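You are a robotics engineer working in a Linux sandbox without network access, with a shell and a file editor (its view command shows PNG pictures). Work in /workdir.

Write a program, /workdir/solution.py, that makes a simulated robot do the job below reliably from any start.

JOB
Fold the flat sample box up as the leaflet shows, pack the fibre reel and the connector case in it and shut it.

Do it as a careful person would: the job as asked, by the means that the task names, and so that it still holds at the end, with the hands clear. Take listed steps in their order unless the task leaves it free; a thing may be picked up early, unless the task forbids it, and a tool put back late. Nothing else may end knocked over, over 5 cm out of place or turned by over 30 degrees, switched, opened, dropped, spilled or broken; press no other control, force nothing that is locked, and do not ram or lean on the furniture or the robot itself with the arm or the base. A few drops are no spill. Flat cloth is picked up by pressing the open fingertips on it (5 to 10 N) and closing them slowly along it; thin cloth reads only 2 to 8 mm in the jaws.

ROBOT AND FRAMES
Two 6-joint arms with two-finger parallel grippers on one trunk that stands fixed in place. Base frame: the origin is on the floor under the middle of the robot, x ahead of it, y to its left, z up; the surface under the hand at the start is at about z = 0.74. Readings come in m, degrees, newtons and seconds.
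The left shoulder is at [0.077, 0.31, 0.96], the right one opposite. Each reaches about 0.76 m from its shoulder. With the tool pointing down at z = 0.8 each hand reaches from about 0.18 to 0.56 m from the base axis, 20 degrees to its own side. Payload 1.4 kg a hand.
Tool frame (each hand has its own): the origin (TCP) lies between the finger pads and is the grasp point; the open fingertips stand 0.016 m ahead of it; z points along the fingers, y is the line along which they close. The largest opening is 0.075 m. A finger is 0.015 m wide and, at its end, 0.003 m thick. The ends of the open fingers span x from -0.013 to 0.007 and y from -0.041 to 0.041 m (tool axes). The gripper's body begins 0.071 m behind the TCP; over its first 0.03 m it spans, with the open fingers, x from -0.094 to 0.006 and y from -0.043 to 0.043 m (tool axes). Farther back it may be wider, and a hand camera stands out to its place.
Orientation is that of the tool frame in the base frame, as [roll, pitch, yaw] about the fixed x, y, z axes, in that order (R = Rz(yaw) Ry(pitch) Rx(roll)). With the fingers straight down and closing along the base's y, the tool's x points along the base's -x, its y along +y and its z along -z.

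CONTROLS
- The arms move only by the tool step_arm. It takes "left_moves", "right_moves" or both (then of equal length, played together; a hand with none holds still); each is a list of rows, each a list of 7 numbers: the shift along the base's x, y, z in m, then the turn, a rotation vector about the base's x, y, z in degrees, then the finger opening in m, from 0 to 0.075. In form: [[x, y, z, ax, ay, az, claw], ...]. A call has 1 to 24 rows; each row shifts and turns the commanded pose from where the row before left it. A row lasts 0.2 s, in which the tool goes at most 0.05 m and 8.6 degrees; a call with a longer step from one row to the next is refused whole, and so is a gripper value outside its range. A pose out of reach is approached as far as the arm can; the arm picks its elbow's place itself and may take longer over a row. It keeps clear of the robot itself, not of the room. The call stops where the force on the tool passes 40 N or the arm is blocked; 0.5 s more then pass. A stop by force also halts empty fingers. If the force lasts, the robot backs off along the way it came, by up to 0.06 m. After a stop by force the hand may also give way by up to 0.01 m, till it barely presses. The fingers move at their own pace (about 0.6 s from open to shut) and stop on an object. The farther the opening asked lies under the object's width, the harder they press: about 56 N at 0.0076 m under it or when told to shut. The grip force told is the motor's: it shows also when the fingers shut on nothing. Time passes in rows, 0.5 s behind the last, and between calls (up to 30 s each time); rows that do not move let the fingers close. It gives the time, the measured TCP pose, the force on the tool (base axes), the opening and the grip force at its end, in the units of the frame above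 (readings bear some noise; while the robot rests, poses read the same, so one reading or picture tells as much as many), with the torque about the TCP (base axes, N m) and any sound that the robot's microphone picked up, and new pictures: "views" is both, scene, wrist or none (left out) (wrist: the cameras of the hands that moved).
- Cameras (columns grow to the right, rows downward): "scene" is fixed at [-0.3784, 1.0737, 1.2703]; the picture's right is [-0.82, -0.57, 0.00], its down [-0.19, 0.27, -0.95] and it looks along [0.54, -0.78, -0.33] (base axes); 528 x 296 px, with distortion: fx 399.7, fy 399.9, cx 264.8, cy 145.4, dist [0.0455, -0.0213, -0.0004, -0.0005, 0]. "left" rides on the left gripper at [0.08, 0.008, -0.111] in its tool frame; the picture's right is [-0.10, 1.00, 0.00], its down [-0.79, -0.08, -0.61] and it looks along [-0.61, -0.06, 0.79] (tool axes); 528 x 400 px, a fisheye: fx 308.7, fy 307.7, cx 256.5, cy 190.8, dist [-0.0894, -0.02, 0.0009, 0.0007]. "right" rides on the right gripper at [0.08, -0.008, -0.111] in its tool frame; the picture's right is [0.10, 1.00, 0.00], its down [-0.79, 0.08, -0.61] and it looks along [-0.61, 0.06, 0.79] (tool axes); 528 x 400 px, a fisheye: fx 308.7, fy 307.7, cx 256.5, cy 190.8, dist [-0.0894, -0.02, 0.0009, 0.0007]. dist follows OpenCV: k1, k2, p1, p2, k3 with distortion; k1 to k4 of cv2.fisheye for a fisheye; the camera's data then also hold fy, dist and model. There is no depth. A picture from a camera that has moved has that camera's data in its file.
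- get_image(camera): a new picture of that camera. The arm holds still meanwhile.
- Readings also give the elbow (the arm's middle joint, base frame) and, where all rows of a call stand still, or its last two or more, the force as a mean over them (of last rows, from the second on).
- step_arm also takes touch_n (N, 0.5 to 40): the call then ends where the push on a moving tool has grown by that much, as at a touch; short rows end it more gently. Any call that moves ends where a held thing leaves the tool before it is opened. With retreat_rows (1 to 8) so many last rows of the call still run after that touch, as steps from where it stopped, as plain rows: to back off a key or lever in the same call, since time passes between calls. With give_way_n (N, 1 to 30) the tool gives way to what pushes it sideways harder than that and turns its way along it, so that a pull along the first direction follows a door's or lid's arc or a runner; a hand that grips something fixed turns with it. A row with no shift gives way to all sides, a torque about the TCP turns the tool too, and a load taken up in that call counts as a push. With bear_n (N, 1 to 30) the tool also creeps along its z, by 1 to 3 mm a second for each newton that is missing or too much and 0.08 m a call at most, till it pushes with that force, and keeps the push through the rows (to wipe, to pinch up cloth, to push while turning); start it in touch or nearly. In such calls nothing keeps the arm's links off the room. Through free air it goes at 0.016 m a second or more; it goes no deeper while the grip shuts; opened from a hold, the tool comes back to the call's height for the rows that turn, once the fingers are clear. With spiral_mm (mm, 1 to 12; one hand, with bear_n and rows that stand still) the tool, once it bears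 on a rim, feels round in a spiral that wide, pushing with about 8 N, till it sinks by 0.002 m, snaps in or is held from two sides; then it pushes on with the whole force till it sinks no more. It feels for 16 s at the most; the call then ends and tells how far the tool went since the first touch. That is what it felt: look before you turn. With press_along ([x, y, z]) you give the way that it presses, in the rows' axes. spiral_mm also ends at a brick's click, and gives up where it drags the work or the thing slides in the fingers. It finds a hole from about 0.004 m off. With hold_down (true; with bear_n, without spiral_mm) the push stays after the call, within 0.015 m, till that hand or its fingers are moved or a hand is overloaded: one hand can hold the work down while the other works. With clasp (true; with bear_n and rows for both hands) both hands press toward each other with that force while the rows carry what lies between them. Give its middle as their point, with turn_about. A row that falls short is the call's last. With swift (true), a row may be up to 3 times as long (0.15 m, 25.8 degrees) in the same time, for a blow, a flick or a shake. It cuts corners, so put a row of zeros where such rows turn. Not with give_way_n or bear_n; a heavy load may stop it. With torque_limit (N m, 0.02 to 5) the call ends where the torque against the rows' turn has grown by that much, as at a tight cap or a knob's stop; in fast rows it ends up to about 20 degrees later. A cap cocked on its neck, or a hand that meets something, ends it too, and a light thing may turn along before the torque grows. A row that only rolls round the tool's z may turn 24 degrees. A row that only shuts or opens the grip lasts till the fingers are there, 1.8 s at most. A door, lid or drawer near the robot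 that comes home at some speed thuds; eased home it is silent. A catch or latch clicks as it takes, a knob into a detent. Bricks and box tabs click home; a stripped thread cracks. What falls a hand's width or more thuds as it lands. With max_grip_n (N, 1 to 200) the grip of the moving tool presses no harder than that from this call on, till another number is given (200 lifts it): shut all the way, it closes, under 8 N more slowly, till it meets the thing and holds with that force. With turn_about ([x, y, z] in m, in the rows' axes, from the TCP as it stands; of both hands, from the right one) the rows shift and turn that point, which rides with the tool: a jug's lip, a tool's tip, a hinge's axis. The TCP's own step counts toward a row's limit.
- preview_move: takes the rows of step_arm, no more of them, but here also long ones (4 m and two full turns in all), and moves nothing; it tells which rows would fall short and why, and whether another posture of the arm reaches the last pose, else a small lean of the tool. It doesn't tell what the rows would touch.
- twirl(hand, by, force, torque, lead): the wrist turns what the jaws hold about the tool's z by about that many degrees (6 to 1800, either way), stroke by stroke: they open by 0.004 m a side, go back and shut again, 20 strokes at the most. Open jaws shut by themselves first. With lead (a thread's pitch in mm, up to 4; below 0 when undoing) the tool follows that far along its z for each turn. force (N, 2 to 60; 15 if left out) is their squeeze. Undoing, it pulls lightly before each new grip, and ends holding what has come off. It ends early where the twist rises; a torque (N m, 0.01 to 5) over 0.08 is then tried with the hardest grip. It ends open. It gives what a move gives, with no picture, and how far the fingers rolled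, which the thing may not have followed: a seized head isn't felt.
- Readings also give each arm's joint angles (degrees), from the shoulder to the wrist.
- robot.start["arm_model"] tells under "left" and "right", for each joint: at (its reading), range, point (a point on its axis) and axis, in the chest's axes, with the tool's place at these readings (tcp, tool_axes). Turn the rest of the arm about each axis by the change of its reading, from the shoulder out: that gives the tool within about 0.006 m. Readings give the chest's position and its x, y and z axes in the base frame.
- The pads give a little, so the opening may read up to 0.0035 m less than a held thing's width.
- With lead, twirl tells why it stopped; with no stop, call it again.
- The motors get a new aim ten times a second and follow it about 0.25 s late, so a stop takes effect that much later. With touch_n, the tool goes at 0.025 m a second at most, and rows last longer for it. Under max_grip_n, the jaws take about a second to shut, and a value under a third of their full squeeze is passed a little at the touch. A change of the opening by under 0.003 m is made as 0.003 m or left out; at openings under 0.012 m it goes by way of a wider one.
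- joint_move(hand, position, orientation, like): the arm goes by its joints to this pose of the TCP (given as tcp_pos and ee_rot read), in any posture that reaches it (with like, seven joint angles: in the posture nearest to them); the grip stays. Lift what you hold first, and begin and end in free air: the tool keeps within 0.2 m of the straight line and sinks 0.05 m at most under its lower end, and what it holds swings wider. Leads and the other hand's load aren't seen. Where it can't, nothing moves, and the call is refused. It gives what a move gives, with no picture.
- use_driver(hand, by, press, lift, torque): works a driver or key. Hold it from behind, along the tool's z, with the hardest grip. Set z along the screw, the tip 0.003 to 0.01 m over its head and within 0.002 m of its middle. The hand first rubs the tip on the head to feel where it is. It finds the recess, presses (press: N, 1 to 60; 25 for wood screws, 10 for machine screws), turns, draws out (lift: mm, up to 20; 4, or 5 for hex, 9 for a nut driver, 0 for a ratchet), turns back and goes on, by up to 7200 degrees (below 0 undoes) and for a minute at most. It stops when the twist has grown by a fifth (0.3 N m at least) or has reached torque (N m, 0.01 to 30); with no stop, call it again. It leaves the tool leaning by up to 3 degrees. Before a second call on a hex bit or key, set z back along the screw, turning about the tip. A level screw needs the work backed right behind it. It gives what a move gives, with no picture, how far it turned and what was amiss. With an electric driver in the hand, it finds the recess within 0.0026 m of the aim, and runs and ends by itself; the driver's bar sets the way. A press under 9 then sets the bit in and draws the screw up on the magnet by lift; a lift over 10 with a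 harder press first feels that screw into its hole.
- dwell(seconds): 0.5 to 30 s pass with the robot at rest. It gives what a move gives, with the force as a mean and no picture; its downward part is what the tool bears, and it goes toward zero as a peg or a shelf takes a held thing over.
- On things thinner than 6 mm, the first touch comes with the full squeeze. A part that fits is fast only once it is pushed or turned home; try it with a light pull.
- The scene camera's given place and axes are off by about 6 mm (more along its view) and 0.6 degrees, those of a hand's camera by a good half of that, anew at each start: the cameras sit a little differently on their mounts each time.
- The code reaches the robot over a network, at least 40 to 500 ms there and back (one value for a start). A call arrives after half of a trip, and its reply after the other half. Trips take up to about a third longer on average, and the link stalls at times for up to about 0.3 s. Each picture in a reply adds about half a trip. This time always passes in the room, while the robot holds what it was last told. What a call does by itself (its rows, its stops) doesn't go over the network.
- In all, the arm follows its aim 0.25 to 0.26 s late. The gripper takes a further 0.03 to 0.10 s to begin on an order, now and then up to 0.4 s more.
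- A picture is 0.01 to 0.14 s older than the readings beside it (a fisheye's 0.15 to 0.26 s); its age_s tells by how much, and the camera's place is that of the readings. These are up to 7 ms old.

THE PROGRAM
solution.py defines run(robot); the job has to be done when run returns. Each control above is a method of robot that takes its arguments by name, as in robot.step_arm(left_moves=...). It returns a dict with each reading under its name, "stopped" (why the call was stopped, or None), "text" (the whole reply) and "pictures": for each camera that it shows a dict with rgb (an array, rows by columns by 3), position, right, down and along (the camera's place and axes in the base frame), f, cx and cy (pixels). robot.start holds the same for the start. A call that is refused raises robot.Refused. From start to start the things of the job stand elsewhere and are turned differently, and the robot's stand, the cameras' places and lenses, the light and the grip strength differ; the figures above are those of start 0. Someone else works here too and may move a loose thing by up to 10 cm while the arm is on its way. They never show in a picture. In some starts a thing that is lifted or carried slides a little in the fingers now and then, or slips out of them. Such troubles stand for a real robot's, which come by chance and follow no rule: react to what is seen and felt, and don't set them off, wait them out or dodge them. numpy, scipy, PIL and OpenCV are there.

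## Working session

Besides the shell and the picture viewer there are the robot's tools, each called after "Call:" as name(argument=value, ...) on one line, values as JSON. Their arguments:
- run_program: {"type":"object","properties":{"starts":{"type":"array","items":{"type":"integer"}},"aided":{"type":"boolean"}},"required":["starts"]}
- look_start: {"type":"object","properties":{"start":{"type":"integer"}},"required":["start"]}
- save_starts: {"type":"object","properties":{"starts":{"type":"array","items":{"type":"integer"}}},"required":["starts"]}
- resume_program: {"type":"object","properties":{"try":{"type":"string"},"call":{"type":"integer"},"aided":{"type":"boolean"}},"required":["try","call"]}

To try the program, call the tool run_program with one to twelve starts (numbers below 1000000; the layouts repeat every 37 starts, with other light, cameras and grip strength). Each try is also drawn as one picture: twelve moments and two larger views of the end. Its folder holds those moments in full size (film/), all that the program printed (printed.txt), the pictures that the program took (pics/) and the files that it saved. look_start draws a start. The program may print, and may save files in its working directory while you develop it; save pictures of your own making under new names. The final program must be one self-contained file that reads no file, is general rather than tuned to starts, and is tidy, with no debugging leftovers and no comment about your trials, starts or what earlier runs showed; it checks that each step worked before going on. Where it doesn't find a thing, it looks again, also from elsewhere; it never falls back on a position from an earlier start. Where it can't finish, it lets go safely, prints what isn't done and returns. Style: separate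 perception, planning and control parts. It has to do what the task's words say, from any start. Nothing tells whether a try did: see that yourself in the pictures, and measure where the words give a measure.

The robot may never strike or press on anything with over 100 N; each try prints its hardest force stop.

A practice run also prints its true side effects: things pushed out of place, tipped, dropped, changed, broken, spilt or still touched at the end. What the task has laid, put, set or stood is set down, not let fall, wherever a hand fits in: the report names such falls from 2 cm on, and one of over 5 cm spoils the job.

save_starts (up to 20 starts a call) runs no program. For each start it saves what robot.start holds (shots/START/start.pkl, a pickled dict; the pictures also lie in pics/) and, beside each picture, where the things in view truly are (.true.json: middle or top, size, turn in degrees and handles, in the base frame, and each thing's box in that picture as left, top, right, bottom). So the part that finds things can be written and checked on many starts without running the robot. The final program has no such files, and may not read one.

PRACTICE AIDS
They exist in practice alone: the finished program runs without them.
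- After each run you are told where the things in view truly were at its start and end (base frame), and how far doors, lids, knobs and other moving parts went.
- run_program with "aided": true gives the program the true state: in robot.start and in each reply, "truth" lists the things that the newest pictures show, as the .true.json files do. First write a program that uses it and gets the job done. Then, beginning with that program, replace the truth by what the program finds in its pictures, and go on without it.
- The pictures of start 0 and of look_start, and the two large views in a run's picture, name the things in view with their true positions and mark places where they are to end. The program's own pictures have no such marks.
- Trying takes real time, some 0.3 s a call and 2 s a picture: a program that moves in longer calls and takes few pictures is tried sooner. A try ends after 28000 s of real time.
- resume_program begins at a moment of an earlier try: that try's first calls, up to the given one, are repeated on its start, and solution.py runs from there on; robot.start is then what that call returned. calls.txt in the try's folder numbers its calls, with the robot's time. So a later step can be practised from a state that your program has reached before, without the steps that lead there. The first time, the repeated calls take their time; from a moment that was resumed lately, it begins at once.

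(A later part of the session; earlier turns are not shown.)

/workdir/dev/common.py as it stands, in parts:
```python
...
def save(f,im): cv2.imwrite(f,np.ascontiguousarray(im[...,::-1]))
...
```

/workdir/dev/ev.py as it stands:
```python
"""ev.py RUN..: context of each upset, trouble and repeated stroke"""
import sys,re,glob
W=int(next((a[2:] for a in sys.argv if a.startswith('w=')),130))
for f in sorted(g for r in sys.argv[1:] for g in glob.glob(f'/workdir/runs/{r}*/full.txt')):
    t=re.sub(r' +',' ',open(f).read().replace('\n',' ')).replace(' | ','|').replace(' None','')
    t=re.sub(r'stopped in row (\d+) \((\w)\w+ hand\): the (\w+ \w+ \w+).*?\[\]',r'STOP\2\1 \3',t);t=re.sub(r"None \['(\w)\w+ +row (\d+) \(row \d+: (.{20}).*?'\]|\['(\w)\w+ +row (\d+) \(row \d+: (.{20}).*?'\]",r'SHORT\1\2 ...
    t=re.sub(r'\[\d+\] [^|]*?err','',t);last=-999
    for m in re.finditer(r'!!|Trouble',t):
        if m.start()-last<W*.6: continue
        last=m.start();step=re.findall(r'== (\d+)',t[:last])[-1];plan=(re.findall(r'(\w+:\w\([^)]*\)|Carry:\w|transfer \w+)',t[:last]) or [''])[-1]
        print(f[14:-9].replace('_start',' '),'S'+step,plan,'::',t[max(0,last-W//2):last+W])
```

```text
[759] end fr=89 rim=82 in=97 bk=87 lid=92 flap=87 sL=92 feL=90 beL=92 wL=95 sR=92 feR=90 beR=92 wR=99 [ 0.383 -0.016] -0.5 tilt 0

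start 27: the program ran to its end; ended at 1985 s after 753 calls; force stops 0; side effects: none; picture: runs/096_start27/film.png
truly, at the start (base frame, m): flat sample box middle [0.492, 0.121, 0.741], turned 164.0 degrees; fibre reel middle [0.541, -0.219, 0.753], turned -1.0 degrees; flat sample box inside top [0.492, 0.119, 0.743], turned 164.0 degrees; connector case middle [0.453, -0.264, 0.752], turned 116.0 degrees; flat sample box right front ear middle [0.415, 0.246, 0.741], turned to -0.0 degrees (shut 90.0, open 0.0); flat sample box right side middle [0.388, 0.15, 0.741], turned to 0.0 degrees (shut 90.0, open 0.0); flat sample box inner wall middle [0.532, 0.263, 0.741], turned to 0.0 degrees (shut 90.0, open 0.0); flat sample box wall top middle [0.525, 0.239, 0.741], turned to -0.0 degrees (shut 90.0, open 0.0); flat sample box front wall middle [0.519, 0.215, 0.741], turned to -0.0 degrees (shut 90.0, open 0.0)
truly, at the end (base frame, m): flat sample box middle [0.392, -0.014, 0.741], turned -179.0 degrees; flat sample box inside top [0.392, -0.015, 0.743], turned -179.0 degrees; flat sample box right back ear middle [0.332, -0.085, 0.762], turned to 95.6 degrees (shut 90.0, open 0.0); flat sample box back wall middle [0.394, -0.091, 0.763], turned to 87.8 degrees (shut 90.0, open 0.0); flat sample box wall top middle [0.391, 0.06, 0.785], turned to 79.9 degrees (shut 90.0, open 0.0); flat sample box left back ear middle [0.456, -0.084, 0.763], turned to 94.4 degrees (shut 90.0, open 0.0); flat sample box front wall middle [0.391, 0.063, 0.763], turned to 89.4 degrees (shut 90.0, open 0.0); flat sample box inner wall middle [0.391, 0.056, 0.765], turned to 99.0 degrees (shut 90.0, open 0.0); flat sample box lid flap middle [0.391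, 0.052, 0.765], turned to 86.4 degrees (shut 90.0, open 0.0); flat sample box lid middle [0.392, -0.02, 0.783], turned to 93.3 degrees (shut 90.0, open 0.0); flat sample box right lid wing middle [0.312, -0.019, 0.767], turned to 96.6 degrees (shut 90.0, open 0.0); flat sample box right side middle [0.306, -0.015, 0.763], turned to 91.6 degrees (shut 90.0, open 0.0); flat sample box left lid wing middle [0.472, -0.017, 0.767], turned to 98.1 degrees (shut 90.0, open 0.0); flat sample box left side middle [0.479, -0.012, 0.763], turned to 90.1 degrees (shut 90.0, open 0.0)
truly, parts that move: flat sample box right front ear turns from 90 (shut) to 0 (open) degrees: -0 at the start, -71.9 to 160 on the way, 89.6 at the end; flat sample box right side turns from 90 (shut) to 0 (open) degrees: 0 at the start, 0 to 158.6 on the way, 91.6 at the end; flat sample box inner wall turns from 90 (shut) to 0 (open) degrees: 0 at the start, 0 to 108.3 on the way, 99 at the end; flat sample box wall top turns from 90 (shut) to 0 (open) degrees: -0 at the start, -0.1 to 97.5 on the way, 79.9 at the end; flat sample box front wall turns from 90 (shut) to 0 (open) degrees: -0 at the start, -0 to 90.6 on the way, 89.4 at the end; flat sample box lid flap turns from 90 (shut) to 0 (open) degrees: 0 at the start, 0 to 126.6 on the way, 86.4 at the end; flat sample box right lid wing turns from 90 (shut) to 0 (open) degrees: 0 at the start, 0 to 170.4 on the way, 96.6 at the end; flat sample box lid turns from 90 (shut) to 0 (open) degrees: 0 at the start, 0 to 93.3 on the way, 93.3 at the end
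15:745 bad 0 real 2222 cpu 192

[753] end fr=89 rim=80 in=99 bk=88 lid=93 flap=86 sL=90 feL=90 beL=94 wL=98 sR=92 feR=90 beR=96 wR=97 [ 0.392 -0.014] -179.0 tilt 0

start 28: the program ran to its end; ended at 1905 s after 767 calls; force stops 0; side effects: none; picture: runs/096_start28/film.png
truly, at the start (base frame, m): flat sample box middle [0.359, 0.308, 0.741], turned -162.0 degrees; fibre reel middle [0.371, -0.067, 0.753], turned 42.0 degrees; flat sample box inside top [0.36, 0.306, 0.743], turned -162.0 degrees; connector case middle [0.491, -0.211, 0.752], turned -175.0 degrees; flat sample box right side middle [0.256, 0.275, 0.741], turned to 0.0 degrees (shut 90.0, open 0.0); flat sample box right back ear middle [0.286, 0.182, 0.741], turned to 0.0 degrees (shut 90.0, open 0.0); flat sample box back wall middle [0.389, 0.214, 0.741], turned to -0.0 degrees (shut 90.0, open 0.0); flat sample box right front ear middle [0.226, 0.371, 0.741], turned to -0.0 degrees (shut 90.0, open 0.0); flat sample box front wall middle [0.33, 0.401, 0.741], turned to -0.0 degrees (shut 90.0, open 0.0); flat sample box wall top middle [0.322, 0.425, 0.741], turned to -0.0 degrees (shut 90.0, open 0.0); flat sample box right lid wing middle [0.324, 0.093, 0.741], turned to 0.0 degrees (shut 90.0, open 0.0); flat sample box inner wall middle [0.315, 0.448, 0.741], turned to 0.0 degrees (shut 90.0, open 0.0); flat sample box left side middle [0.462, 0.34, 0.741], turned to 0.0 degrees (shut 90.0, open 0.0); flat sample box lid middle [0.417, 0.125, 0.741], turned to 0.0 degrees (shut 90.0, open 0.0); flat sample box left back ear middle [0.492, 0.247, 0.741], turned to 0.0 degrees (shut 90.0, open 0.0); flat sample box left front ear middle [0.432, 0.436, 0.741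], turned to -0.0 degrees (shut 90.0, open 0.0)
truly, at the end (base frame, m): flat sample box middle [0.377, 0.047, 0.741], turned 179.0 degrees; fibre reel middle [0.342, 0.045, 0.756], turned -139.0 degrees; flat sample box inside top [0.377, 0.046, 0.743], turned 179.0 degrees; connector case middle [0.416, 0.054, 0.755], turned -91.0 degrees; flat sample box wall top middle [0.378, 0.121, 0.785], turned to 79.2 degrees (shut 90.0, open 0.0); flat sample box front wall middle [0.378, 0.124, 0.763], turned to 89.4 degrees (shut 90.0, open 0.0); flat sample box inner wall middle [0.377, 0.117, 0.765], turned to 99.6 degrees (shut 90.0, open 0.0); flat sample box lid flap middle [0.377, 0.113, 0.761], turned to 84.7 degrees (shut 90.0, open 0.0); flat sample box right side middle [0.291, 0.048, 0.763], turned to 91.7 degrees (shut 90.0, open 0.0); flat sample box right lid wing middle [0.298, 0.043, 0.765], turned to 102.6 degrees (shut 90.0, open 0.0); flat sample box lid middle [0.377, 0.04, 0.781], turned to 95.0 degrees (shut 90.0, open 0.0); flat sample box right back ear middle [0.315, -0.024, 0.762], turned to 93.0 degrees (shut 90.0, open 0.0); flat sample box back wall middle [0.376, -0.03, 0.763], turned to 87.5 degrees (shut 90.0, open 0.0); flat sample box left side middle [0.463, 0.046, 0.763], turned to 90.7 degrees (shut 90.0, open 0.0); flat sample box left lid wing middle [0.456, 0.042, 0.765], turned to 99.4 degrees (shut 90.0, open 0.0); flat sample box left back ear middle [0.438, -0.026, 0.763], turned to 92.3 degrees (shut 90.0, open 0.0)
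truly, parts that move: flat sample box right side turns from 90 (shut) to 0 (open) degrees: 0 at the start, 0 to 160.2 on the way, 91.7 at the end; flat sample box right back ear turns from 90 (shut) to 0 (open) degrees: 0 at the start, -77 to 172 on the way, 93 at the end; flat sample box back wall turns from 90 (shut) to 0 (open) degrees: -0 at the start, -2.7 to 90.7 on the way, 87.5 at the end; flat sample box right front ear turns from 90 (shut) to 0 (open) degrees: -0 at the start, -77 to 169.1 on the way, 89.6 at the end; flat sample box front wall turns from 90 (shut) to 0 (open) degrees: -0 at the start, -0.5 to 90.9 on the way, 89.4 at the end; flat sample box wall top turns from 90 (shut) to 0 (open) degrees: -0 at the start, -0.1 to 97.8 on the way, 79.2 at the end; flat sample box right lid wing turns from 90 (shut) to 0 (open) degrees: 0 at the start, 0 to 172 on the way, 102.6 at the end; flat sample box inner wall turns from 90 (shut) to 0 (open) degrees: 0 at the start, 0 to 108.5 on the way, 99.6 at the end
15:759 bad 0 real 2155 cpu 179

[767] end fr=89 rim=79 in=100 bk=88 lid=95 flap=85 sL=91 feL=90 beL=92 wL=99 sR=92 feR=90 beR=93 wR=103 [0.377 0.047] 179.4 tilt 0

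start 30: the program ran to its end; ended at 2127 s after 755 calls; force stops 0; side effects: none; picture: runs/096_start30/film.png
truly, at the start (base frame, m): flat sample box middle [0.416, 0.353, 0.741], turned -178.0 degrees; fibre reel middle [0.359, -0.066, 0.753], turned 19.0 degrees; flat sample box inside top [0.416, 0.352, 0.743], turned -178.0 degrees; connector case middle [0.348, -0.153, 0.752], turned 177.0 degrees; flat sample box right side middle [0.308, 0.35, 0.741], turned to 0.0 degrees (shut 90.0, open 0.0); flat sample box back wall middle [0.419, 0.255, 0.741], turned to -0.0 degrees (shut 90.0, open 0.0); flat sample box right back ear middle [0.311, 0.253, 0.741], turned to 0.0 degrees (shut 90.0, open 0.0); flat sample box front wall middle [0.413, 0.452, 0.741], turned to -0.0 degrees (shut 90.0, open 0.0); flat sample box right front ear middle [0.305, 0.45, 0.741], turned to -0.0 degrees (shut 90.0, open 0.0); flat sample box wall top middle [0.412, 0.477, 0.741], turned to -0.0 degrees (shut 90.0, open 0.0); flat sample box left side middle [0.524, 0.357, 0.741], turned to 0.0 degrees (shut 90.0, open 0.0); flat sample box inner wall middle [0.411, 0.501, 0.741], turned to 0.0 degrees (shut 90.0, open 0.0); flat sample box left back ear middle [0.527, 0.259, 0.741], turned to 0.0 degrees (shut 90.0, open 0.0); flat sample box lid middle [0.422, 0.162, 0.741], turned to 0.0 degrees (shut 90.0, open 0.0); flat sample box left front ear middle [0.521, 0.457, 0.741], turned to -0.0 degrees (shut 90.0, open 0.0); flat sample box right lid wing middle [0.324, 0.156, 0.741], turned to 0.0 degrees (shut 90.0, open 0.0)
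truly, at the end (base frame, m): flat sample box middle [0.387, 0.055, 0.741], turned 179.0 degrees; flat sample box inside top [0.387, 0.054, 0.743], turned 179.0 degrees; flat sample box wall top middle [0.387, 0.129, 0.785], turned to 80.5 degrees (shut 90.0, open 0.0); flat sample box front wall middle [0.387, 0.132, 0.763], turned to 89.4 degrees (shut 90.0, open 0.0); flat sample box inner wall middle [0.387, 0.125, 0.764], turned to 98.5 degrees (shut 90.0, open 0.0); flat sample box lid flap middle [0.387, 0.121, 0.761], turned to 84.9 degrees (shut 90.0, open 0.0); flat sample box right side middle [0.301, 0.056, 0.763], turned to 91.8 degrees (shut 90.0, open 0.0); flat sample box right lid wing middle [0.307, 0.051, 0.765], turned to 98.9 degrees (shut 90.0, open 0.0); flat sample box lid middle [0.386, 0.049, 0.781], turned to 94.8 degrees (shut 90.0, open 0.0); flat sample box back wall middle [0.386, -0.022, 0.763], turned to 87.8 degrees (shut 90.0, open 0.0); flat sample box right back ear middle [0.324, -0.015, 0.762], turned to 95.6 degrees (shut 90.0, open 0.0); flat sample box left side middle [0.473, 0.054, 0.763], turned to 91.0 degrees (shut 90.0, open 0.0); flat sample box left lid wing middle [0.467, 0.05, 0.765], turned to 94.7 degrees (shut 90.0, open 0.0); flat sample box left back ear middle [0.448, -0.016, 0.762], turned to 94.7 degrees (shut 90.0, open 0.0)
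truly, parts that move: flat sample box right side turns from 90 (shut) to 0 (open) degrees: 0 at the start, 0 to 160 on the way, 91.8 at the end; flat sample box back wall turns from 90 (shut) to 0 (open) degrees: -0 at the start, -2.1 to 90.9 on the way, 87.8 at the end; flat sample box right back ear turns from 90 (shut) to 0 (open) degrees: 0 at the start, -76.5 to 168.6 on the way, 95.6 at the end; flat sample box front wall turns from 90 (shut) to 0 (open) degrees: -0 at the start, -0.8 to 90.7 on the way, 89.4 at the end; flat sample box right front ear turns from 90 (shut) to 0 (open) degrees: -0 at the start, -76.5 to 157.9 on the way, 89.6 at the end; flat sample box wall top turns from 90 (shut) to 0 (open) degrees: -0 at the start, -0.1 to 98.5 on the way, 80.5 at the end; flat sample box left side turns from 90 (shut) to 0 (open) degrees: 0 at the start, 0 to 160.2 on the way, 91 at the end; flat sample box inner wall turns from 90 (shut) to 0 (open) degrees: 0 at the start, 0 to 108.2 on the way, 98.5 at the end
15:747 bad 1 real 2231 cpu 161

[755] end fr=89 rim=80 in=98 bk=88 lid=95 flap=85 sL=91 feL=90 beL=95 wL=95 sR=92 feR=90 beR=96 wR=99 [0.387 0.055] 179.4 tilt 0

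start 32: the program ran to its end; ended at 1761 s after 741 calls; force stops 0; side effects: none; picture: runs/096_start32/film.png
truly, at the start (base frame, m): flat sample box middle [0.498, 0.097, 0.741], turned -15.0 degrees; fibre reel middle [0.401, -0.155, 0.753], turned 34.0 degrees; flat sample box inside top [0.499, 0.099, 0.743], turned -15.0 degrees; connector case middle [0.526, -0.125, 0.752], turned 148.0 degrees; flat sample box left side middle [0.394, 0.124, 0.741], turned to 0.0 degrees (shut 90.0, open 0.0); flat sample box left back ear middle [0.419, 0.219, 0.741], turned to 0.0 degrees (shut 90.0, open 0.0); flat sample box left front ear middle [0.368, 0.027, 0.741], turned to -0.0 degrees (shut 90.0, open 0.0); flat sample box left lid wing middle [0.452, 0.31, 0.741], turned to 0.0 degrees (shut 90.0, open 0.0); flat sample box back wall middle [0.523, 0.192, 0.741], turned to -0.0 degrees (shut 90.0, open 0.0); flat sample box inner wall middle [0.461, -0.046, 0.741], turned to 0.0 degrees (shut 90.0, open 0.0); flat sample box wall top middle [0.467, -0.022, 0.741], turned to -0.0 degrees (shut 90.0, open 0.0); flat sample box front wall middle [0.473, 0.002, 0.741], turned to -0.0 degrees (shut 90.0, open 0.0); flat sample box lid middle [0.547, 0.282, 0.741], turned to 0.0 degrees (shut 90.0, open 0.0); flat sample box right side middle [0.603, 0.07, 0.741], turned to 0.0 degrees (shut 90.0, open 0.0); flat sample box right back ear middle [0.627, 0.164, 0.741], turned to 0.0 degrees (shut 90.0, open 0.0); flat sample box right front ear middle [0.577, -0.027, 0.741], turned to -0.0 degrees (shut 90.0, open 0.0)
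truly, at the end (base frame, m): flat sample box inside top [0.418, -0.012, 0.743], turned -1.0 degrees; flat sample box wall top middle [0.416, -0.087, 0.785], turned to 81.3 degrees (shut 90.0, open 0.0); flat sample box front wall middle [0.416, -0.09, 0.763], turned to 89.4 degrees (shut 90.0, open 0.0); flat sample box inner wall middle [0.416, -0.083, 0.764], turned to 97.7 degrees (shut 90.0, open 0.0); flat sample box back wall middle [0.419, 0.064, 0.763], turned to 87.4 degrees (shut 90.0, open 0.0); flat sample box left side middle [0.332, -0.012, 0.763], turned to 91.4 degrees (shut 90.0, open 0.0); flat sample box left lid wing middle [0.338, -0.007, 0.765], turned to 96.9 degrees (shut 90.0, open 0.0); flat sample box lid middle [0.418, -0.006, 0.781], turned to 95.2 degrees (shut 90.0, open 0.0)
truly, parts that move: flat sample box left side turns from 90 (shut) to 0 (open) degrees: 0 at the start, 0 to 160.1 on the way, 91.4 at the end; flat sample box left back ear turns from 90 (shut) to 0 (open) degrees: 0 at the start, -76.9 to 172 on the way, 91.7 at the end; flat sample box left front ear turns from 90 (shut) to 0 (open) degrees: -0 at the start, -76.9 to 171.2 on the way, 89.6 at the end; flat sample box left lid wing turns from 90 (shut) to 0 (open) degrees: 0 at the start, -0.4 to 172 on the way, 96.9 at the end; flat sample box back wall turns from 90 (shut) to 0 (open) degrees: -0 at the start, -3.5 to 90.7 on the way, 87.4 at the end; flat sample box inner wall turns from 90 (shut) to 0 (open) degrees: 0 at the start, 0 to 109.9 on the way, 97.7 at the end; flat sample box wall top turns from 90 (shut) to 0 (open) degrees: -0 at the start, -0.1 to 97.7 on the way, 81.3 at the end; flat sample box front wall turns from 90 (shut) to 0 (open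) degrees: -0 at the start, -0.1 to 90.7 on the way, 89.4 at the end
15:733 bad 0 real 1962 cpu 157

[741] end fr=89 rim=81 in=98 bk=87 lid=95 flap=84 sL=91 feL=90 beL=92 wL=97 sR=91 feR=90 beR=90 wR=97 [ 0.418 -0.013] -1.1 tilt 0

start 33: the program ran to its end; ended at 2012 s after 783 calls; force stops 0; side effects: none; picture: runs/096_start33/film.png
truly, at the start (base frame, m): flat sample box middle [0.489, 0.216, 0.741], turned 166.0 degrees; fibre reel middle [0.286, -0.113, 0.753], turned -110.0 degrees; flat sample box inside top [0.488, 0.215, 0.743], turned 166.0 degrees; connector case middle [0.377, -0.113, 0.752], turned 109.0 degrees; flat sample box right side middle [0.384, 0.242, 0.741], turned to 0.0 degrees (shut 90.0, open 0.0); flat sample box right back ear middle [0.361, 0.147, 0.741], turned to 0.0 degrees (shut 90.0, open 0.0); flat sample box right front ear middle [0.408, 0.339, 0.741], turned to -0.0 degrees (shut 90.0, open 0.0); flat sample box back wall middle [0.465, 0.121, 0.741], turned to -0.0 degrees (shut 90.0, open 0.0); flat sample box front wall middle [0.512, 0.312, 0.741], turned to -0.0 degrees (shut 90.0, open 0.0); flat sample box wall top middle [0.518, 0.336, 0.741], turned to -0.0 degrees (shut 90.0, open 0.0); flat sample box right lid wing middle [0.347, 0.051, 0.741], turned to 0.0 degrees (shut 90.0, open 0.0); flat sample box inner wall middle [0.524, 0.36, 0.741], turned to 0.0 degrees (shut 90.0, open 0.0); flat sample box lid middle [0.443, 0.031, 0.741], turned to 0.0 degrees (shut 90.0, open 0.0); flat sample box left side middle [0.594, 0.19, 0.741], turned to 0.0 degrees (shut 90.0, open 0.0); flat sample box left back ear middle [0.57, 0.096, 0.741], turned to 0.0 degrees (shut 90.0, open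 0.0); flat sample box left front ear middle [0.617, 0.288, 0.741], turned to -0.0 degrees (shut 90.0, open 0.0)
truly, at the end (base frame, m): flat sample box middle [0.376, 0.055, 0.741], turned -180.0 degrees; fibre reel middle [0.376, 0.084, 0.756], turned 101.0 degrees; flat sample box inside top [0.376, 0.053, 0.743], turned -180.0 degrees; connector case middle [0.373, 0.02, 0.755], turned 179.0 degrees; flat sample box wall top middle [0.376, 0.129, 0.785], turned to 82.5 degrees (shut 90.0, open 0.0); flat sample box front wall middle [0.376, 0.132, 0.763], turned to 89.4 degrees (shut 90.0, open 0.0); flat sample box inner wall middle [0.376, 0.125, 0.764], turned to 96.5 degrees (shut 90.0, open 0.0); flat sample box lid flap middle [0.376, 0.12, 0.764], turned to 85.7 degrees (shut 90.0, open 0.0); flat sample box right side middle [0.29, 0.055, 0.763], turned to 91.8 degrees (shut 90.0, open 0.0); flat sample box right lid wing middle [0.296, 0.05, 0.767], turned to 98.0 degrees (shut 90.0, open 0.0); flat sample box lid middle [0.376, 0.048, 0.783], turned to 93.9 degrees (shut 90.0, open 0.0); flat sample box left side middle [0.462, 0.055, 0.763], turned to 91.2 degrees (shut 90.0, open 0.0); flat sample box right back ear middle [0.315, -0.017, 0.762], turned to 92.8 degrees (shut 90.0, open 0.0); flat sample box back wall middle [0.376, -0.023, 0.763], turned to 87.4 degrees (shut 90.0, open 0.0); flat sample box left back ear middle [0.438, -0.017, 0.762], turned to 92.4 degrees (shut 90.0, open 0.0)
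truly, parts that move: flat sample box right side turns from 90 (shut) to 0 (open) degrees: 0 at the start, 0 to 161 on the way, 91.8 at the end; flat sample box right back ear turns from 90 (shut) to 0 (open) degrees: 0 at the start, -78.9 to 169.4 on the way, 92.8 at the end; flat sample box right front ear turns from 90 (shut) to 0 (open) degrees: -0 at the start, -78.9 to 161.5 on the way, 89.6 at the end; flat sample box back wall turns from 90 (shut) to 0 (open) degrees: -0 at the start, -2.4 to 90.7 on the way, 87.4 at the end; flat sample box front wall turns from 90 (shut) to 0 (open) degrees: -0 at the start, -0.5 to 90.7 on the way, 89.4 at the end; flat sample box wall top turns from 90 (shut) to 0 (open) degrees: -0 at the start, -0.1 to 97.1 on the way, 82.5 at the end; flat sample box right lid wing turns from 90 (shut) to 0 (open) degrees: 0 at the start, 0 to 172 on the way, 98 at the end; flat sample box inner wall turns from 90 (shut) to 0 (open) degrees: 0 at the start, 0 to 109.5 on the way, 96.5 at the end
15:775 bad 0 real 2262 cpu 226

[783] end fr=89 rim=82 in=96 bk=87 lid=94 flap=86 sL=91 feL=90 beL=92 wL=97 sR=92 feR=90 beR=93 wR=98 [0.376 0.055] 180.0 tilt 0

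start 34: the program ran to its end; ended at 2023 s after 730 calls; force stops 0; side effects: none; picture: runs/096_start34/film.png
truly, at the start (base frame, m): flat sample box middle [0.41, 0.317, 0.741], turned -163.0 degrees; fibre reel middle [0.37, -0.027, 0.753], turned 43.0 degrees; flat sample box inside top [0.411, 0.315, 0.743], turned -163.0 degrees; connector case middle [0.532, -0.052, 0.752], turned 70.0 degrees; flat sample box right side middle [0.307, 0.286, 0.741], turned to 0.0 degrees (shut 90.0, open 0.0); flat sample box right back ear middle [0.335, 0.192, 0.741], turned to 0.0 degrees (shut 90.0, open 0.0); flat sample box back wall middle [0.438, 0.222, 0.741], turned to -0.0 degrees (shut 90.0, open 0.0); flat sample box right front ear middle [0.278, 0.382, 0.741], turned to -0.0 degrees (shut 90.0, open 0.0); flat sample box right lid wing middle [0.371, 0.103, 0.741], turned to 0.0 degrees (shut 90.0, open 0.0); flat sample box front wall middle [0.382, 0.411, 0.741], turned to -0.0 degrees (shut 90.0, open 0.0); flat sample box lid middle [0.465, 0.133, 0.741], turned to 0.0 degrees (shut 90.0, open 0.0); flat sample box wall top middle [0.375, 0.435, 0.741], turned to -0.0 degrees (shut 90.0, open 0.0); flat sample box inner wall middle [0.368, 0.458, 0.741], turned to 0.0 degrees (shut 90.0, open 0.0); flat sample box left side middle [0.514, 0.348, 0.741], turned to 0.0 degrees (shut 90.0, open 0.0); flat sample box left back ear middle [0.541, 0.254, 0.741], turned to 0.0 degrees (shut 90.0, open 0.0); flat sample box left front ear middle [0.485, 0.444, 0.741], turned to -0.0 degrees (shut 90.0, open 0.0)
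truly, at the end (base frame, m): flat sample box middle [0.388, 0.048, 0.741], turned 179.0 degrees; fibre reel middle [0.39, 0.075, 0.756], turned -109.0 degrees; flat sample box inside top [0.388, 0.046, 0.743], turned 179.0 degrees; connector case middle [0.382, 0.014, 0.755], turned 179.0 degrees; flat sample box wall top middle [0.389, 0.122, 0.785], turned to 79.5 degrees (shut 90.0, open 0.0); flat sample box front wall middle [0.389, 0.125, 0.763], turned to 89.4 degrees (shut 90.0, open 0.0); flat sample box inner wall middle [0.389, 0.118, 0.765], turned to 99.4 degrees (shut 90.0, open 0.0); flat sample box lid flap middle [0.389, 0.113, 0.764], turned to 85.7 degrees (shut 90.0, open 0.0); flat sample box right side middle [0.302, 0.049, 0.763], turned to 91.8 degrees (shut 90.0, open 0.0); flat sample box right lid wing middle [0.309, 0.044, 0.767], turned to 98.9 degrees (shut 90.0, open 0.0); flat sample box lid middle [0.388, 0.041, 0.783], turned to 94.0 degrees (shut 90.0, open 0.0); flat sample box right back ear middle [0.326, -0.024, 0.762], turned to 92.1 degrees (shut 90.0, open 0.0); flat sample box back wall middle [0.387, -0.03, 0.763], turned to 87.3 degrees (shut 90.0, open 0.0); flat sample box left lid wing middle [0.468, 0.043, 0.767], turned to 97.4 degrees (shut 90.0, open 0.0); flat sample box left side middle [0.474, 0.047, 0.763], turned to 91.4 degrees (shut 90.0, open 0.0); flat sample box left back ear middle [0.449, -0.025, 0.762], turned to 91.9 degrees (shut 90.0, open 0.0)
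truly, parts that move: flat sample box right side turns from 90 (shut) to 0 (open) degrees: 0 at the start, 0 to 159.5 on the way, 91.8 at the end; flat sample box right back ear turns from 90 (shut) to 0 (open) degrees: 0 at the start, -74.8 to 172 on the way, 92.1 at the end; flat sample box back wall turns from 90 (shut) to 0 (open) degrees: -0 at the start, -2.6 to 90 on the way, 87.3 at the end; flat sample box right front ear turns from 90 (shut) to 0 (open) degrees: -0 at the start, -74.8 to 158.7 on the way, 89.6 at the end; flat sample box right lid wing turns from 90 (shut) to 0 (open) degrees: 0 at the start, 0 to 172 on the way, 98.9 at the end; flat sample box front wall turns from 90 (shut) to 0 (open) degrees: -0 at the start, -0.2 to 90.6 on the way, 89.4 at the end; flat sample box lid turns from 90 (shut) to 0 (open) degrees: 0 at the start, 0 to 94 on the way, 94 at the end; flat sample box wall top turns from 90 (shut) to 0 (open) degrees: -0 at the start, -0.2 to 98 on the way, 79.5 at the end
15:722 bad 0 real 2189 cpu 174

[730] end fr=89 rim=80 in=99 bk=87 lid=94 flap=86 sL=91 feL=90 beL=92 wL=97 sR=92 feR=90 beR=92 wR=99 [0.388 0.048] 179.4 tilt 0
```

```bash
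cd /workdir; cut -c1-200 /tmp/p1.txt; for r in runs/096_*; do echo "${r:14} $(grep -o 'Trouble[^.]*' $r/full.txt | sort | uniq -c | tr '\n' ';' | cut -c1-200) $(grep -o 'seat[^a-z]*' $r/full.txt | tr -d '\n' | tr -s ' ' | cut -c1-200)"; done; python3 dev/sl.py 096 | cut -c1-200
```

```text
0: 0.42,0.16,4 e0.21 L0.57,-0.03 | 2:m 3:m 4:m 5:m 6:m 7:m 8:m 9:m 10:m 11:m 12:m 13:m | 475c 970s cpu79 high60
1: 0.43,0.07,-3 e0.25 L0.61,0.14 | 2:m 3:m 4:m 5:m 6:m 7:m 8:m 9:m 10:m 11:m 13:2 15:m | 465c 954s cpu80 high60
2: 0.38,0.11,-11 e0.20 L0.56,0.15 | 3:m 4:m 5:m 6:m 8:m 9:m 10:m 11:m 13:m | 450c 887s cpu82 high60
3: 0.35,0.07,168 e0.18 L0.54,-0.03 | 3:m 4:m 6:m 7:m 8:m 9:m 10:m 11:mm 13:0 14:m 15:m | 467c 946s cpu125 high60
4: 0.47,0.18,-160 e0.34 L0.73,0.05 | 2:m 4:m 5:m 6:m 8:m 10:m 11:mm 14:mm 15:m | 472c 964s cpu111 high90
5: 0.51,0.14,16 e0.34 L0.71,0.20 | 4:m 5:m 6:m 7:m 8:m 10:m 11:m 13:m | 438c 883s cpu65 high60
7: 0.38,0.24,13 e0.17 L0.53,0.24 | 2:m 3:m 4:m 5:m 6:m 8:m 9:m 10:m 11:m 13:m | 459c 926s cpu71 high60
6: 0.42,0.29,-171 e0.23 L0.59,0.13 | 2:m 3:m 4:m 5:m 6:m 7:m 8:m 9:m 10:m 11:m 12:m 13:m 14:m 15:m | 491c 1029s cpu117 high60
8: 0.47,0.07,24 e0.31 L0.67,-0.04 | 2:m 4:m 5:m 6:m 7:m 8:m 10:m 11:m 13:m | 446c 885s cpu66 high60
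9: 0.51,0.18,168 e0.30 L0.66,-0.03 | 4:m 5:m 6:m 8:m 10:m 11:m 12:m 13:m 14:mm 15:m | 472c 980s cpu110 high60
10: 0.51,0.27,142 e0.33 L0.69,0.20 | 3:m 4:m 5:m 6:m 8:m 10:mm 11:m 12:m 13:m 14:mm 15:m | 485c 1002s cpu117 high60
11: 0.42,0.16,161 e0.29 L0.65,0.13 | 4:m 5:m 6:m 8:m 10:m 11:m 12:m 13:m 14:m-3 15:m | 460c 941s cpu100 high90
12: 0.42,0.02,152 e0.29 L0.66,0.09 | 4:m 5:m 6:m 8:m 10:mm 11:m 12:m 13:m 14:mm 15:m | 469c 949s cpu109 high90
13: 0.39,0.14,-164 e0.24 L0.60,-0.02 | 3:m 4:m 5:m 6:m 7:m 8:m 9:m 10:mm 11:m 12:m 13:m 14:m 15:m | 491c 1015s cpu127 high60
14: 0.50,0.24,-156 e0.37 L0.74,0.15 | 1:m4 2:m 4:m 5:m 6:m 7:m 8:mm 9:m 10:mm 11:mm 13:m2 15:2 | 490c 1014s cpu101 high60
16: 0.41,0.13,31 e0.27 L0.63,0.08 | 2:m 3:m 4:m 5:m 6:m 7:m 8:m 9:m 10:m 11:m 13:m | 467c 942s cpu71 high60
15: 0.37,0.23,-32 e0.19 L0.60,-0.07 | 2:m 3:m 4:m 5:m 6:m 7:m 8:m 9:m 10:m 11:m 13:2 15:m | 465c 936s cpu83 high60
19: 0.48,0.02,-39 e0.33 L0.73,0.06 | 2:m 4:m 5:m 6:m 7:m 8:m 10:m 11:m 13:m | 450c 908s cpu58 high60
20: 0.45,0.18,132 e0.31 L0.67,0.18 | 2:m 3:m 4:m 5:m 6:m 8:m 10:m 11:m 12:m 13:m 14:mm 15:m | 488c 1022s cpu114 high90
21: 0.51,0.23,23 e0.37 L0.73,0.21 | 1:4 2:m 4:m 5:m 6:m 7:m 8:m 9:m 10:mm 11:mm 13:m 14:-4 | 472c 951s cpu61 high60
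29: 0.49,0.23,-167 e0.35 L0.72,0.07 | 2:m 4:m 5:m 6:m 8:m 10:m 11:mm 14:mm 15:m | 470c 969s cpu102 high90
25: 0.41,0.15,-173 e0.28 L0.67,0.17 | 1:mm 4:m 5:m 6:m 7:m 8:m 10:m 11:m 12:m 13:m 14:m-3 15:m | 480c 1012s cpu109 high90
30: 0.42,0.35,-178 e0.29 L0.68,0.10 | 2:m 3:m 4:m 5:m 6:m 8:m 10:m 11:m 12:m 13:m 14:m-3 15:m | 474c 979s cpu111 high90
31: 0.42,0.21,139 e0.28 L0.64,0.00 | 2:m 3:m 4:m 5:m 6:m 7:m 8:m 10:m 11:m 12:m 13:m 14:m-3 15:m | 487c 1032s cpu114 high90
32: 0.50,0.10,-15 e0.35 L0.72,0.04 | 2:m 4:m 5:m 6:m 7:m 8:m 10:m 11:m 13:2 15:m | 449c 892s cpu62 high60
33: 0.49,0.22,166 e0.24 L0.65,0.21 | 3:m 4:m 5:m 6:m 7:m 8:m 9:m 10:m 11:m 12:m 13:m 14:m 15:m | 486c 1007s cpu129 high60
34: 0.41,0.32,-163 e0.28 L0.69,0.23 | 2:m 3:m 4:m 5:m 6:m 7:m 8:m 10:m 11:m 12:m 13:m 14:m-3 15:m | 489c 1026s cpu107 high90
35: 0.50,0.10,39 e0.30 L0.66,0.07 | 2:m 4:m 5:m 6:m 7:m 8:m 10:m 11:m 13:m | 451c 905s cpu62 high60
36: 0.47,0.29,-22 e0.34 L0.74,0.13 | 2:m 4:m 5:m 6:m 7:m 8:m 10:m 11:mm 13:2 15:m | 449c 894s cpu70 high60
17  seat [ 3. -0. -0.] 68 | seat [ 3.2 -0.2 0. ] 70 | seat [ 6. -7. 0.1] 57 | seat [ 4.8 -6.4 -0.1] 58 | 
18       3 Trouble in raising a side: the hands cannot get at the side; seat [ 2. -2. 0.] 58 | seat [ 3. -0. 0.] 52 | 
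22       1 Trouble in packing: the reel cannot be carried; seat [ 5. -0. -0.] 66 | seat [ 5.4 -0. -0. ] 65 | seat [0. 2. 0.] 56 | seat [-2.1 -6.4 0.1] 50 | seat [1. 4. 0.] 56 | seat [-2.1 -6.4 0.1] 48 | seat [-0.0011 1. 0.0014] 57 | seat [-2.1 -6.4 0.1] 50 | 
23  seat [ 2. -1. 0.] 71 | seat [2.2 0.2 0. ] 71 | seat [ 7. -10. 0.] 56 | seat [ 5.7 -10.7 -0.1] 57 | 
24  seat [-0. 2. 0.] 69 | seat [ 2.2 0.2 -0. ] 62 | seat [-0. 0. 0.] 60 | seat [-0.3724 -0.9281 -0.0008] 63 | 
26  seat [-2. 1. 0.] 69 | seat [-0.9997 -0.0189 0.0132] 72 | seat [ 0.7 -2.1 -0. ] 56 | seat [ 0.8 -2.7 0.1] 58 | 
27       1 Trouble in looking round: the left camera cannot make out the flat box; seat [ 0.9988 -0.0494 0.0009] 72 | seat [ 1.414 -0.0262 -0.0062] 72 | seat [-1. -3. -0.] 56 | seat [-1.4 -3.3 0. ] 57 | 
28  seat [ 2. -3. 0.] 55 | seat [ 2. -3. -0.] 55 | seat [ 4. -1. 0.] 78 | seat [ 5.4 -0.1 0. ] 74 | seat [-3. -1. 0.] 58 | seat [-2.2 -1.8 0. ] 58 | 
30  seat [-2. -1. 0.] 69 | seat [-2.2 -0.2 -0. ] 71 | seat [ 1. 2. -0.] 61 | seat [-0.1772 0.9841 -0.0113] 63 | 
32  seat [ 4. -0. -0.] 65 | seat [3. 0. 0.] 68 | seat [-2. -6. 0.] 58 | seat [-1.3 -5.7 -0.1] 60 | 
33  seat [-2. 1. 0.] 68 | seat [-2.2 -0.2 -0. ] 67 | seat [-2.9 -8. -0. ] 57 | seat [-3.3 -8.8 0.1] 56 | 
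34  seat [ 0.0078 -1. -0.0029] 71 | seat [ 0.9266 -0.3758 0.0093] 73 | seat [-1.1 -6. -0.1] 51 | seat [ 0.1 -5. 0. ] 49 | 
096 17 42c z4 l0 g19:2,1,-0,-0 | 58r z3 l0 g20:0,1,-0,0 | 641c z4 l15 g20:0,1,-1,1 | 660r z3 l1 g20:-0,1,-1,0
096 18 46c z1 l1 g0:0,-0,-1,-0 | 62r z-3 l30 g17:-1,-1,-1,-2
096 22 39c z3 l1 g0:-0,1,-3,-1 | 52r z4 l0 g16:1,1,0,0 | 581c z8 l15 g16:2,2,1,3 | 601r z5 l1 g16:1,2,-0,-1 | 616r z4 l1 g15:1,1,-0,-1 | 631r z5 l1 g15:1,2,-1,-1 | 646r z4 l1 g16:6,12,9,9 | 662r z4 l1
096 23 41r z6 l0 g16:1,1,1,1 | 56c z4 l15 g0:-1,-2,-2,-3 | 605c z5 l15 g16:0,-0,-1,1 | 627r z4 l1 g15:-1,0,-2,-0
096 24 44r z6 l29 g16:-2,-5,-2,-4 | 60c z2 l1 g18:1,1,1,0 | 691r z-24 l14 g4:29,28,27,30 | 715r z-1 l14 g6:1,5,6,7
096 26 41c z7 l0 g17:0,-0,-0,-1 | 55r z7 l30 g17:-1,-1,-1,-1 | 668c z9 l15 g17:2,1,2,1 | 690r z7 l15 g17:2,0,-1,-2
096 27 74c z3 l1 g0:1,1,1,1 | 90r z-1 l1 g16:3,4,3,3 | 645c z11 l14 g0:-2,-4,-8,-8 | 684r z5 l1 g16:0,-4,-1,-5
096 28 43c z2 l1 g16:1,2,0,2 | 57r z4 l1 g16:0,1,-0,-0 | 663c z2 l1 g0:-0,2,0,2 | 689r z2 l1 g16:0,1,0,1
096 30 43c z8 l1 g0:0,-0,1,-0 | 61r z8 l1 g16:0,1,2,0 | 657c z11 l0 g0:-0,1,-1,-0 | 680r z9 l0 g15:-0,1,-0,1
096 32 45r z0 l1 g16:0,-2,-1,-0 | 58c z3 l14 g1:0,-0,-1,-1 | 656c z2 l14 g16:2,1,2,2 | 674r z-2 l1 g16:1,1,-0,0
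096 33 43r z-3 l2 g17:0,-1,-0,-1 | 59c z-5 l1 g0:-0,-1,-1,-2 | 131c z11 l3 g0: | 689c z-4 l13 g0:1,2,1,3 | 711r z-3 l16 g18:-2,-5,-1,-2
096 34 41r z6 l1 g17:-0,-0,-1,-2 | 57c z6 l30 g15:6,6,5,7 | 640c z12 l14 g17:-1,-1,-2,-0 | 661r z10 l16 g16:1,1,4,3
```

```bash
cd /workdir; cut -c1-330 runs/096_start18/full.txt | head -60; python3 dev/ev.py 096 w=110 2>&1 | cut -c1-200 | head -40
```

```text
== 0 looking round

sights 12 28 | 
leaflet [550. 170.] [545. 185.] 10 | off [-3.6  3.7] 0.3 edge 0.218 leaf [0.545 0.185] 8

CK 0 call 35

== 1 clearing the table

transfer case 15 right [ 385. -435.] 14 | 
moved [0. 0.] | 
grasp 48 | 
landed [-2.  0.] | 
transfer reel 12 right [ 280. -435.] 40 | 
moved [-3. -3.] | 
grasp 53 | 
seat [ 2. -2.  0.] 58 | 
seat [ 3. -0.  0.] 52 | 
landed [ 1. -8.] | 
CK 1 call 73

== 2 loosening the lid

position 16 None | 
plan lid 14 Prise:l(-90,-1,0)@[0.37 0.17] Hold:r@[0.38 0.15]z[0.1 0.1] None | 
land [-7.8 -1.2] [ 2.3 -0.4] | 7,6,-1=6 | 17,17,-1=17 | 26,25,-1=25 | 
fit 86 70 2 | 
[92] lid=7 [0.394 0.05 ] 11 err 1,2,0.2 
position 16 None | 
plan lid 13 Lift:l(-90,45,0)@[0.37 0.17] Hold:r@[0.34 0.15]z[0.1 0.1] None | 24,24,-2,10=26 | 44,44,-0,7=45 | 60,59,-2,7=61 | 
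fit 88 76 2 | 
[108] lid=25 [0.394 0.05 ] 11 err 1,1,0.2 
CK 2 call 108

== 3 raising a side

position 10 Slide:['l']->[0.42 0.03],11 | 
fit 88 None None | 
[117] lid=22 [0.419 0.033] 11 err 2,1,0.0 
plan ('side', -1) 15 Pinch:r(-90,29,0)@[ 0.34 -0.02] None Hold:l@[0.35 0.18]z[-0.1 -0.2] | 
fit 85 86 1 | 
[123] bk=-2 lid=14 flap=1+3 [0.418 0.033] 11 err -1,-0,0.3 =0+0 | =0+0 | 51=0+38 | 41=1+62 | 
fit 79 40 2 | 
fit 84 69 1 | 
[141] lid=18 sL=29 [0.439 0.038] 12 err 0,2,-0.7 
position 10 Slide:['l']->[0.42 0.03],12 | 
fit 82 None None | 
[150] lid=20 sL=29 [0.414 0.033] 12 err 3,-1,-0.0 
plan ('side', -1) 16 Sweep:r(-90,22,18)@[ 0.34 -0.03] Hold:l@[0.41 0.08]z[-0.1 -0.2] None | 45,45,2,8=1+46 | 62,74,2,8=1+75 | 91,81,0,6=1+82 | 98,91,-0,8=1+92 | 108,102,-1,10=1+103 | 119,122,1,12=1+123 | 139,136,-1,11=1+137 | 153,144,-1,13=1+144 | 161,149,-2,16=1+150 | 165,159,-2,20=1+160 | 165,160,-2,23=1+160 | 165,161,-2,26=1+
fit 80 55 2 | 
[178] lid=20 sL=96 feL=-45+3 beL=-45-3 [0.414 0.033] 13 err -0,-1,-0.3 
CK 3 call 178

== 4 raising a side

position -996 None | 
plan ('side', 1) -1000 None None None | Trouble in raising a side: the hands cannot get at the side.

fit 88 92 2 | 
096 17 S9 Roll:r(90,14,0) :: 10=91+20+25|162,166,-0,7=91+43+27|185,183,0,4=91+60+26|!! 437 STOPr9 force on the [12.8 1. ],289=90+97+54|[3.6 1.6],100=90+70+109|~~ 441 heard click, click ~~click 4
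096 18 S4 Sweep:r(-90,22,18) ::  4 raising a side position -996|plan ('side', 1) -1000|Trouble in raising a side: the hands cannot get at the side. fit 88 92 2| 3,-0,0.2 position -996|plan ('side',
096 18 S4 Sweep:r(-90,22,18) :: 88 92 2| 3,-0,0.2 position -996|plan ('side', 1) -1000|Trouble in raising a side: the hands cannot get at the side. fit 86 90 2| 3,-0,0.2 position -996|plan ('side',
096 18 S4 Sweep:r(-90,22,18) :: 86 90 2| 3,-0,0.2 position -996|plan ('side', 1) -1000|Trouble in raising a side: the hands cannot get at the side. Traceback (most recent call last): File "/workdir
096 22 S14 transfer reel ::  0.] 57|seat [-2.1 -6.4 0.1] 50|landed [ -80.6 -372.5]|Trouble in packing: the reel cannot be carried. fit 73 87 1| -2,-1,-0.1 transfer reel -2 right [415.1 -61.8] 6
096 24 S9 Roll:l(-90,14,0) :: 7=91+42+23|180,177,-2,4=91+62+23|185,185,-2,6=91+70+22|!! 432 STOPl8 force on the [11.4 2.4],302=89+97+53|!! 433 STOPl3 held thing left [0.8 3.2],87=90+71+110|~~ 437
096 24 S11 Carry:l :: ng a wing position 7 Carry:l->[0.29 0.29],180|wall 101|!! 529 ["left row 15 (row 15: the arm would meet the robot's body; short by 0.004 m and 3.0 degrees)"] !! 531 
096 24 S11 Carry:l ::  the robot's body; short by 0.004 m and 3.0 degrees)"] !! 531 ["left row 3 (row 3: the arm would meet the robot's body; short by 0.004 m and 2.0 degrees)"] fit 80| -
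096 26 S3 Pinch:r(90,29,17) :: -0.2]|fit 88 89 1| 3,-3,0.3 =0+0|=0+0|35=45+0|49=51+-0|!! 132 STOPr4 held thing left fit 87 85 1| 4,-4,0.4 position 13 Slide:['l']->[ 0.32 -0.03],-17|fit 89| 2,-1,0.
096 27 S0  ::  == 0 looking round Trouble in looking round: the left camera cannot make out the flat box. sights 12 26|leaflet [660. 10.] [685. 
096 30 S9 Roll:l(-90,14,15) :: 7=91+49+22|184,180,-2,5=91+73+22|185,191,-4,8=91+81+21|!! 433 STOPl6 held thing left [13.1 1.6],309=90+98+50|[4.7 4.5],181=88+80+87|~~ 439 heard click, click ~~click
```

```bash
cd /workdir; awk '/^== 14/,/^== 15/' runs/096_start22/full.txt | tr -d '\n' | tr -s ' ' | cut -c1-1800; echo; ls runs/096_start22/pics | grep png | tail -42 | tr '\n' ' '; sed -n 1,75p src/30_see.py
```

```text
== 14 packingtransfer case 12 right [393.4 -4.8] 60 | moved [-1. 0.] | grasp 47 | seat [ 5. -0. -0.] 66 | seat [ 5.4 -0. -0. ] 65 | landed [ 1. -1.] | fit 76 76 None | [595] fr=89 rim=80 in=99 bk=36+3 lid=32-3 flap=66 sR=91 beR=98+3 wR=98+3 sL=91 beL=95 wL=97 [ 0.406 -0.034] 22 err -0,1,0.2 transfer reel 6 right [416.7 -60. ] 60 | moved [-1. -1.] | grasp 53 | seat [0. 2. 0.] 56 | seat [-2.1 -6.4 0.1] 50 | landed [ -94.2 -374.3] | transfer reel 6 right [416.7 -60. ] 60 | moved [ 0. -1.] | grasp 53 | seat [1. 4. 0.] 56 | seat [-2.1 -6.4 0.1] 48 | landed [ -93. -375.] | transfer reel 6 right [416.7 -60. ] 60 | moved [1. 0.] | grasp 53 | seat [-0.0011 1. 0.0014] 57 | seat [-2.1 -6.4 0.1] 50 | landed [ -91.6 -373.9] | transfer reel 6 right [416.7 -60. ] 60 | moved [1. 0.] | grasp 53 | seat [-0. 3. 0.] 56 | seat [-3.8 -8.6 0.1] 63 | landed [ -90.5 -374.3] | transfer reel 6 right [416.7 -60. ] 60 | moved [0. 0.] | grasp 53 | seat [1. 3. 0.] 56 | seat [-2.1 -6.4 0.1] 49 | landed [ -89.6 -374. ] | transfer reel 6 right [416.7 -60.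 ] 60 | moved [1. 0.] | grasp 53 | seat [1. 3. 0.] 57 | seat [-2.2 -6.4 0.1] 49 | landed [ -87.7 -373.7] | transfer reel 6 right [416.7 -60. ] 60 | moved [ 1. -1.] | grasp 53 | seat [1. 3. 0.] 55 | seat [-2.1 -6.4 0.1] 49 | landed [ -83.3 -374.2] | transfer reel 6 right [416.7 -60. ] 60 | moved [0. 1.] | grasp 52 | seat [1. 3. 0.] 57 | seat [-2.1 -6.4 0.1] 50 | landed [ -80.6 -372.5] | Trouble in packing: the reel cannot be carried.fit 73 87 1 | [723] fr=89 rim=80 in=99 bk=36+3 lid=32-3 flap=66 sR=91 beR=98 wR=98+3 sL=91 beL=95 wL=97 [ 0.406 -0.034] 22 err -2,-1,-0.1 transfer reel -2 right [415.1 -61.8] 60 | moved [1. 1.] | grasp 53 | seat [ 1.1 -7. 0. ] 58 | seat [ 0.9 -5.8 0. ] 58 | landed [ 0. -3.] | fit 76 76 None | [747] fr=89 rim=80 in=99 bk=36+3 

650_right.png 656_right.png 658_right.png 662_right.png 665_right.png 671_right.png 673_right.png 677_right.png 681_right.png 687_right.png 689_right.png 693_right.png 696_right.png 702_right.png 704_right.png 709_right.png 712_right.png 718_right.png 721_right.png 725_right.png 728_right.png 734_right.png 736_right.png 740_right.png 743_right.png 749_right.png 751_right.png 755_right.png 758_right.png 765_right.png 770_left.png 771_scene.png 774_right.png 780_right.png 783_right.png 792_right.png 794_right.png 795_scene.png 822_left.png 824_left.png 825_scene.png 833_scene.png # ---------------------------------------------------------------------------
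# Perception
# ---------------------------------------------------------------------------

class Picture:
    """A camera picture with its lens model and the colour maps that the finders use."""

    def __init__(self, data):
        self.data = {key: data[key] for key in ("model", "dist")}
        u, _, v = np.linalg.svd(np.array([data["right"], data["down"], data["along"]], float).T)
        self.pose = self.told = frame(data["position"], u @ v)
        self.focal = np.array([data["f"], data["fy"]])
        self.centre = np.array([data["cx"], data["cy"]])
        self.rgb = np.asarray(data["rgb"])
        self.hand = self.joints = None
        self.classify()

    def classify(self):
        """Colour maps and masks, judged against the colour of the table."""
        colour = cv2.GaussianBlur(self.rgb.astype(np.float32), (0, 0), 0.6)
        self.grey = colour.mean(-1)
        rows, columns = np.mgrid[:len(colour):4, :colour.shape[1]:4]
        some = colour[::4, ::4][self.shows(np.stack([columns, rows], -1))]
        bright = some[some.mean(1) > 0.7 * np.percentile(some.mean(1), 90)]
        warm = (bright[:, 0] - bright[:, 2]) / bright.sum(1)
        colour /= np.median(bright[abs(warm - np.percentile(warm, 15)) < 0.015], axis=0)
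        self.grey = colour.mean(-1)
        self.warmth = (colour[..., 0] - colour[..., 2]) / (colour.sum(-1) + 0.1)
        red, green, blue = np.moveaxis(cv2.GaussianBlur(colour, (0, 0), 0.8), -1, 0)
        self.yellow = (green - blue > 0.2 * (red + green + blue + 0.1)) & (red - green < 0.3 * (red - blue))
        self.blue = blue - red > 0.17 * (red + green + blue + 0.1)
        self.card = (self.warmth > 0.07) & (red - green > 0.2 * (red - blue)) & (self.grey > 0.13) & ~self.yellow
        dark = (self.grey < 0.45) & ~(self.card | self.blue | self.yellow)
        self.plain = ~(dark | self.card | self.blue | self.yellow)
        self.hidden = cv2.morphologyEx(dark.astype(np.uint8), cv2.MORPH_OPEN, np.ones((5, 5)))

    def hide(self, balls):
        """Mark what these balls cover as hidden."""
        local = apply(inv(self.pose), balls[:, :3])
        near = (norm(local, axis=1) > 1.5 * balls[:, 3]) & (local[:, 2] > 0.2 * norm(local, axis=1))
        radii = np.arcsin(balls[near, 3] / norm(local[near], axis=1)) * self.focal[0] * 1.1
        for (column, row), radius in zip(self.project(local[near]), radii):
            cv2.circle(self.hidden, (int(column), int(row)), int(radius + 2), 1, -1)

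    def project(self, points):
        """Pixels of points given in the camera's frame."""
        x, y, z = np.moveaxis(np.asarray(points, float), -1, 0)
        k = self.data["dist"]
        if self.data["model"] == "fisheye":
            radius = np.hypot(x, y) + 1e-12
            angle = np.minimum(np.arctan2(radius, z), 1.35)
            a = angle ** 2
            scale = angle * (1 + a * (k[0] + a * (k[1] + a * (k[2] + a * k[3])))) / radius
        else:
            z = np.maximum(z, 1e-3)
            a = np.minimum((x * x + y * y) / z ** 2, 1.5)
            scale = (1 + a * (k[0] + a * (k[1] + a * k[4]))) / z
        return np.stack([x * scale, y * scale], -1) * self.focal + self.centre

    def rays(self, pixels):
        """Unit rays, in the camera's frame, through pixels."""
        xy = (np.asarray(pixels, float) - self.centre) / self.focal
        bent = norm(xy, axis=-1) + 1e-12
        k, r = self.data["dist"], bent
        fisheye = self.data["model"] == "fisheye"
        last = (k[2], k[3]) if fisheye else (k[4], 0)
        for _ in range(12):
            a = r * r
            r = bent / (1 + a * (k[0] + a * (k[1] + a * (last[0] + a * last[1]))))
        angle = r if fisheye else np.arctan(r)
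        return np.concatenate([xy * (np.sin(angle) / bent)[..., None], np.cos(angle)[..., None]], -1)

    def pixels(self, points):
        """Pixels of points given in the base frame."""
        return self.project(apply(inv(self.pose), points))
```

```bash
cd /workdir; cat > /tmp/d.py <<'EOF'
import sys; sys.path.insert(0,'/workdir/dev')
from sol import *
import json
from PIL import Image
def load(f):
    d=json.load(open(f[:-4]+'.json'));d=d.get('camera',d)
    return d
ims=[]
for n in (646,650,662,665,740,743):
    f=f'runs/096_start22/pics/{n}_right.png'
    try: ims.append(np.array(Image.open(f).convert('RGB')))
    except Exception as e: print(e)
Image.fromarray(np.vstack([np.hstack(ims[0::2]),np.hstack(ims[1::2])])).save('/tmp/a.png')
print(open('runs/096_start22/pics/650_right.json').read()[:600])
EOF
python3 /tmp/d.py
```

```text
[Errno 2] No such file or directory: 'runs/096_start22/pics/646_right.png'Traceback (most recent call last):
  File "/tmp/d.py", line 13, in <module>
    Image.fromarray(np.vstack([np.hstack(ims[0::2]),np.hstack(ims[1::2])])).save('/tmp/a.png')
                    ~~~~~~~~~^^^^^^^^^^^^^^^^^^^^^^^^^^^^^^^^^^^^^^^^^^^^^
    return _nx.concatenate(arrs, 0, dtype=dtype, casting=casting)
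           ~~~~~~~~~~~~~~~^^^^^^^^^^^^^^^^^^^^^^^^^^^^^^^^^^^^^^^
ValueError: all the input array dimensions except for the concatenation axis must match exactly, but along dimension 1, the array at index 0 has size 1584 and the array at index 1 has size 1056
```

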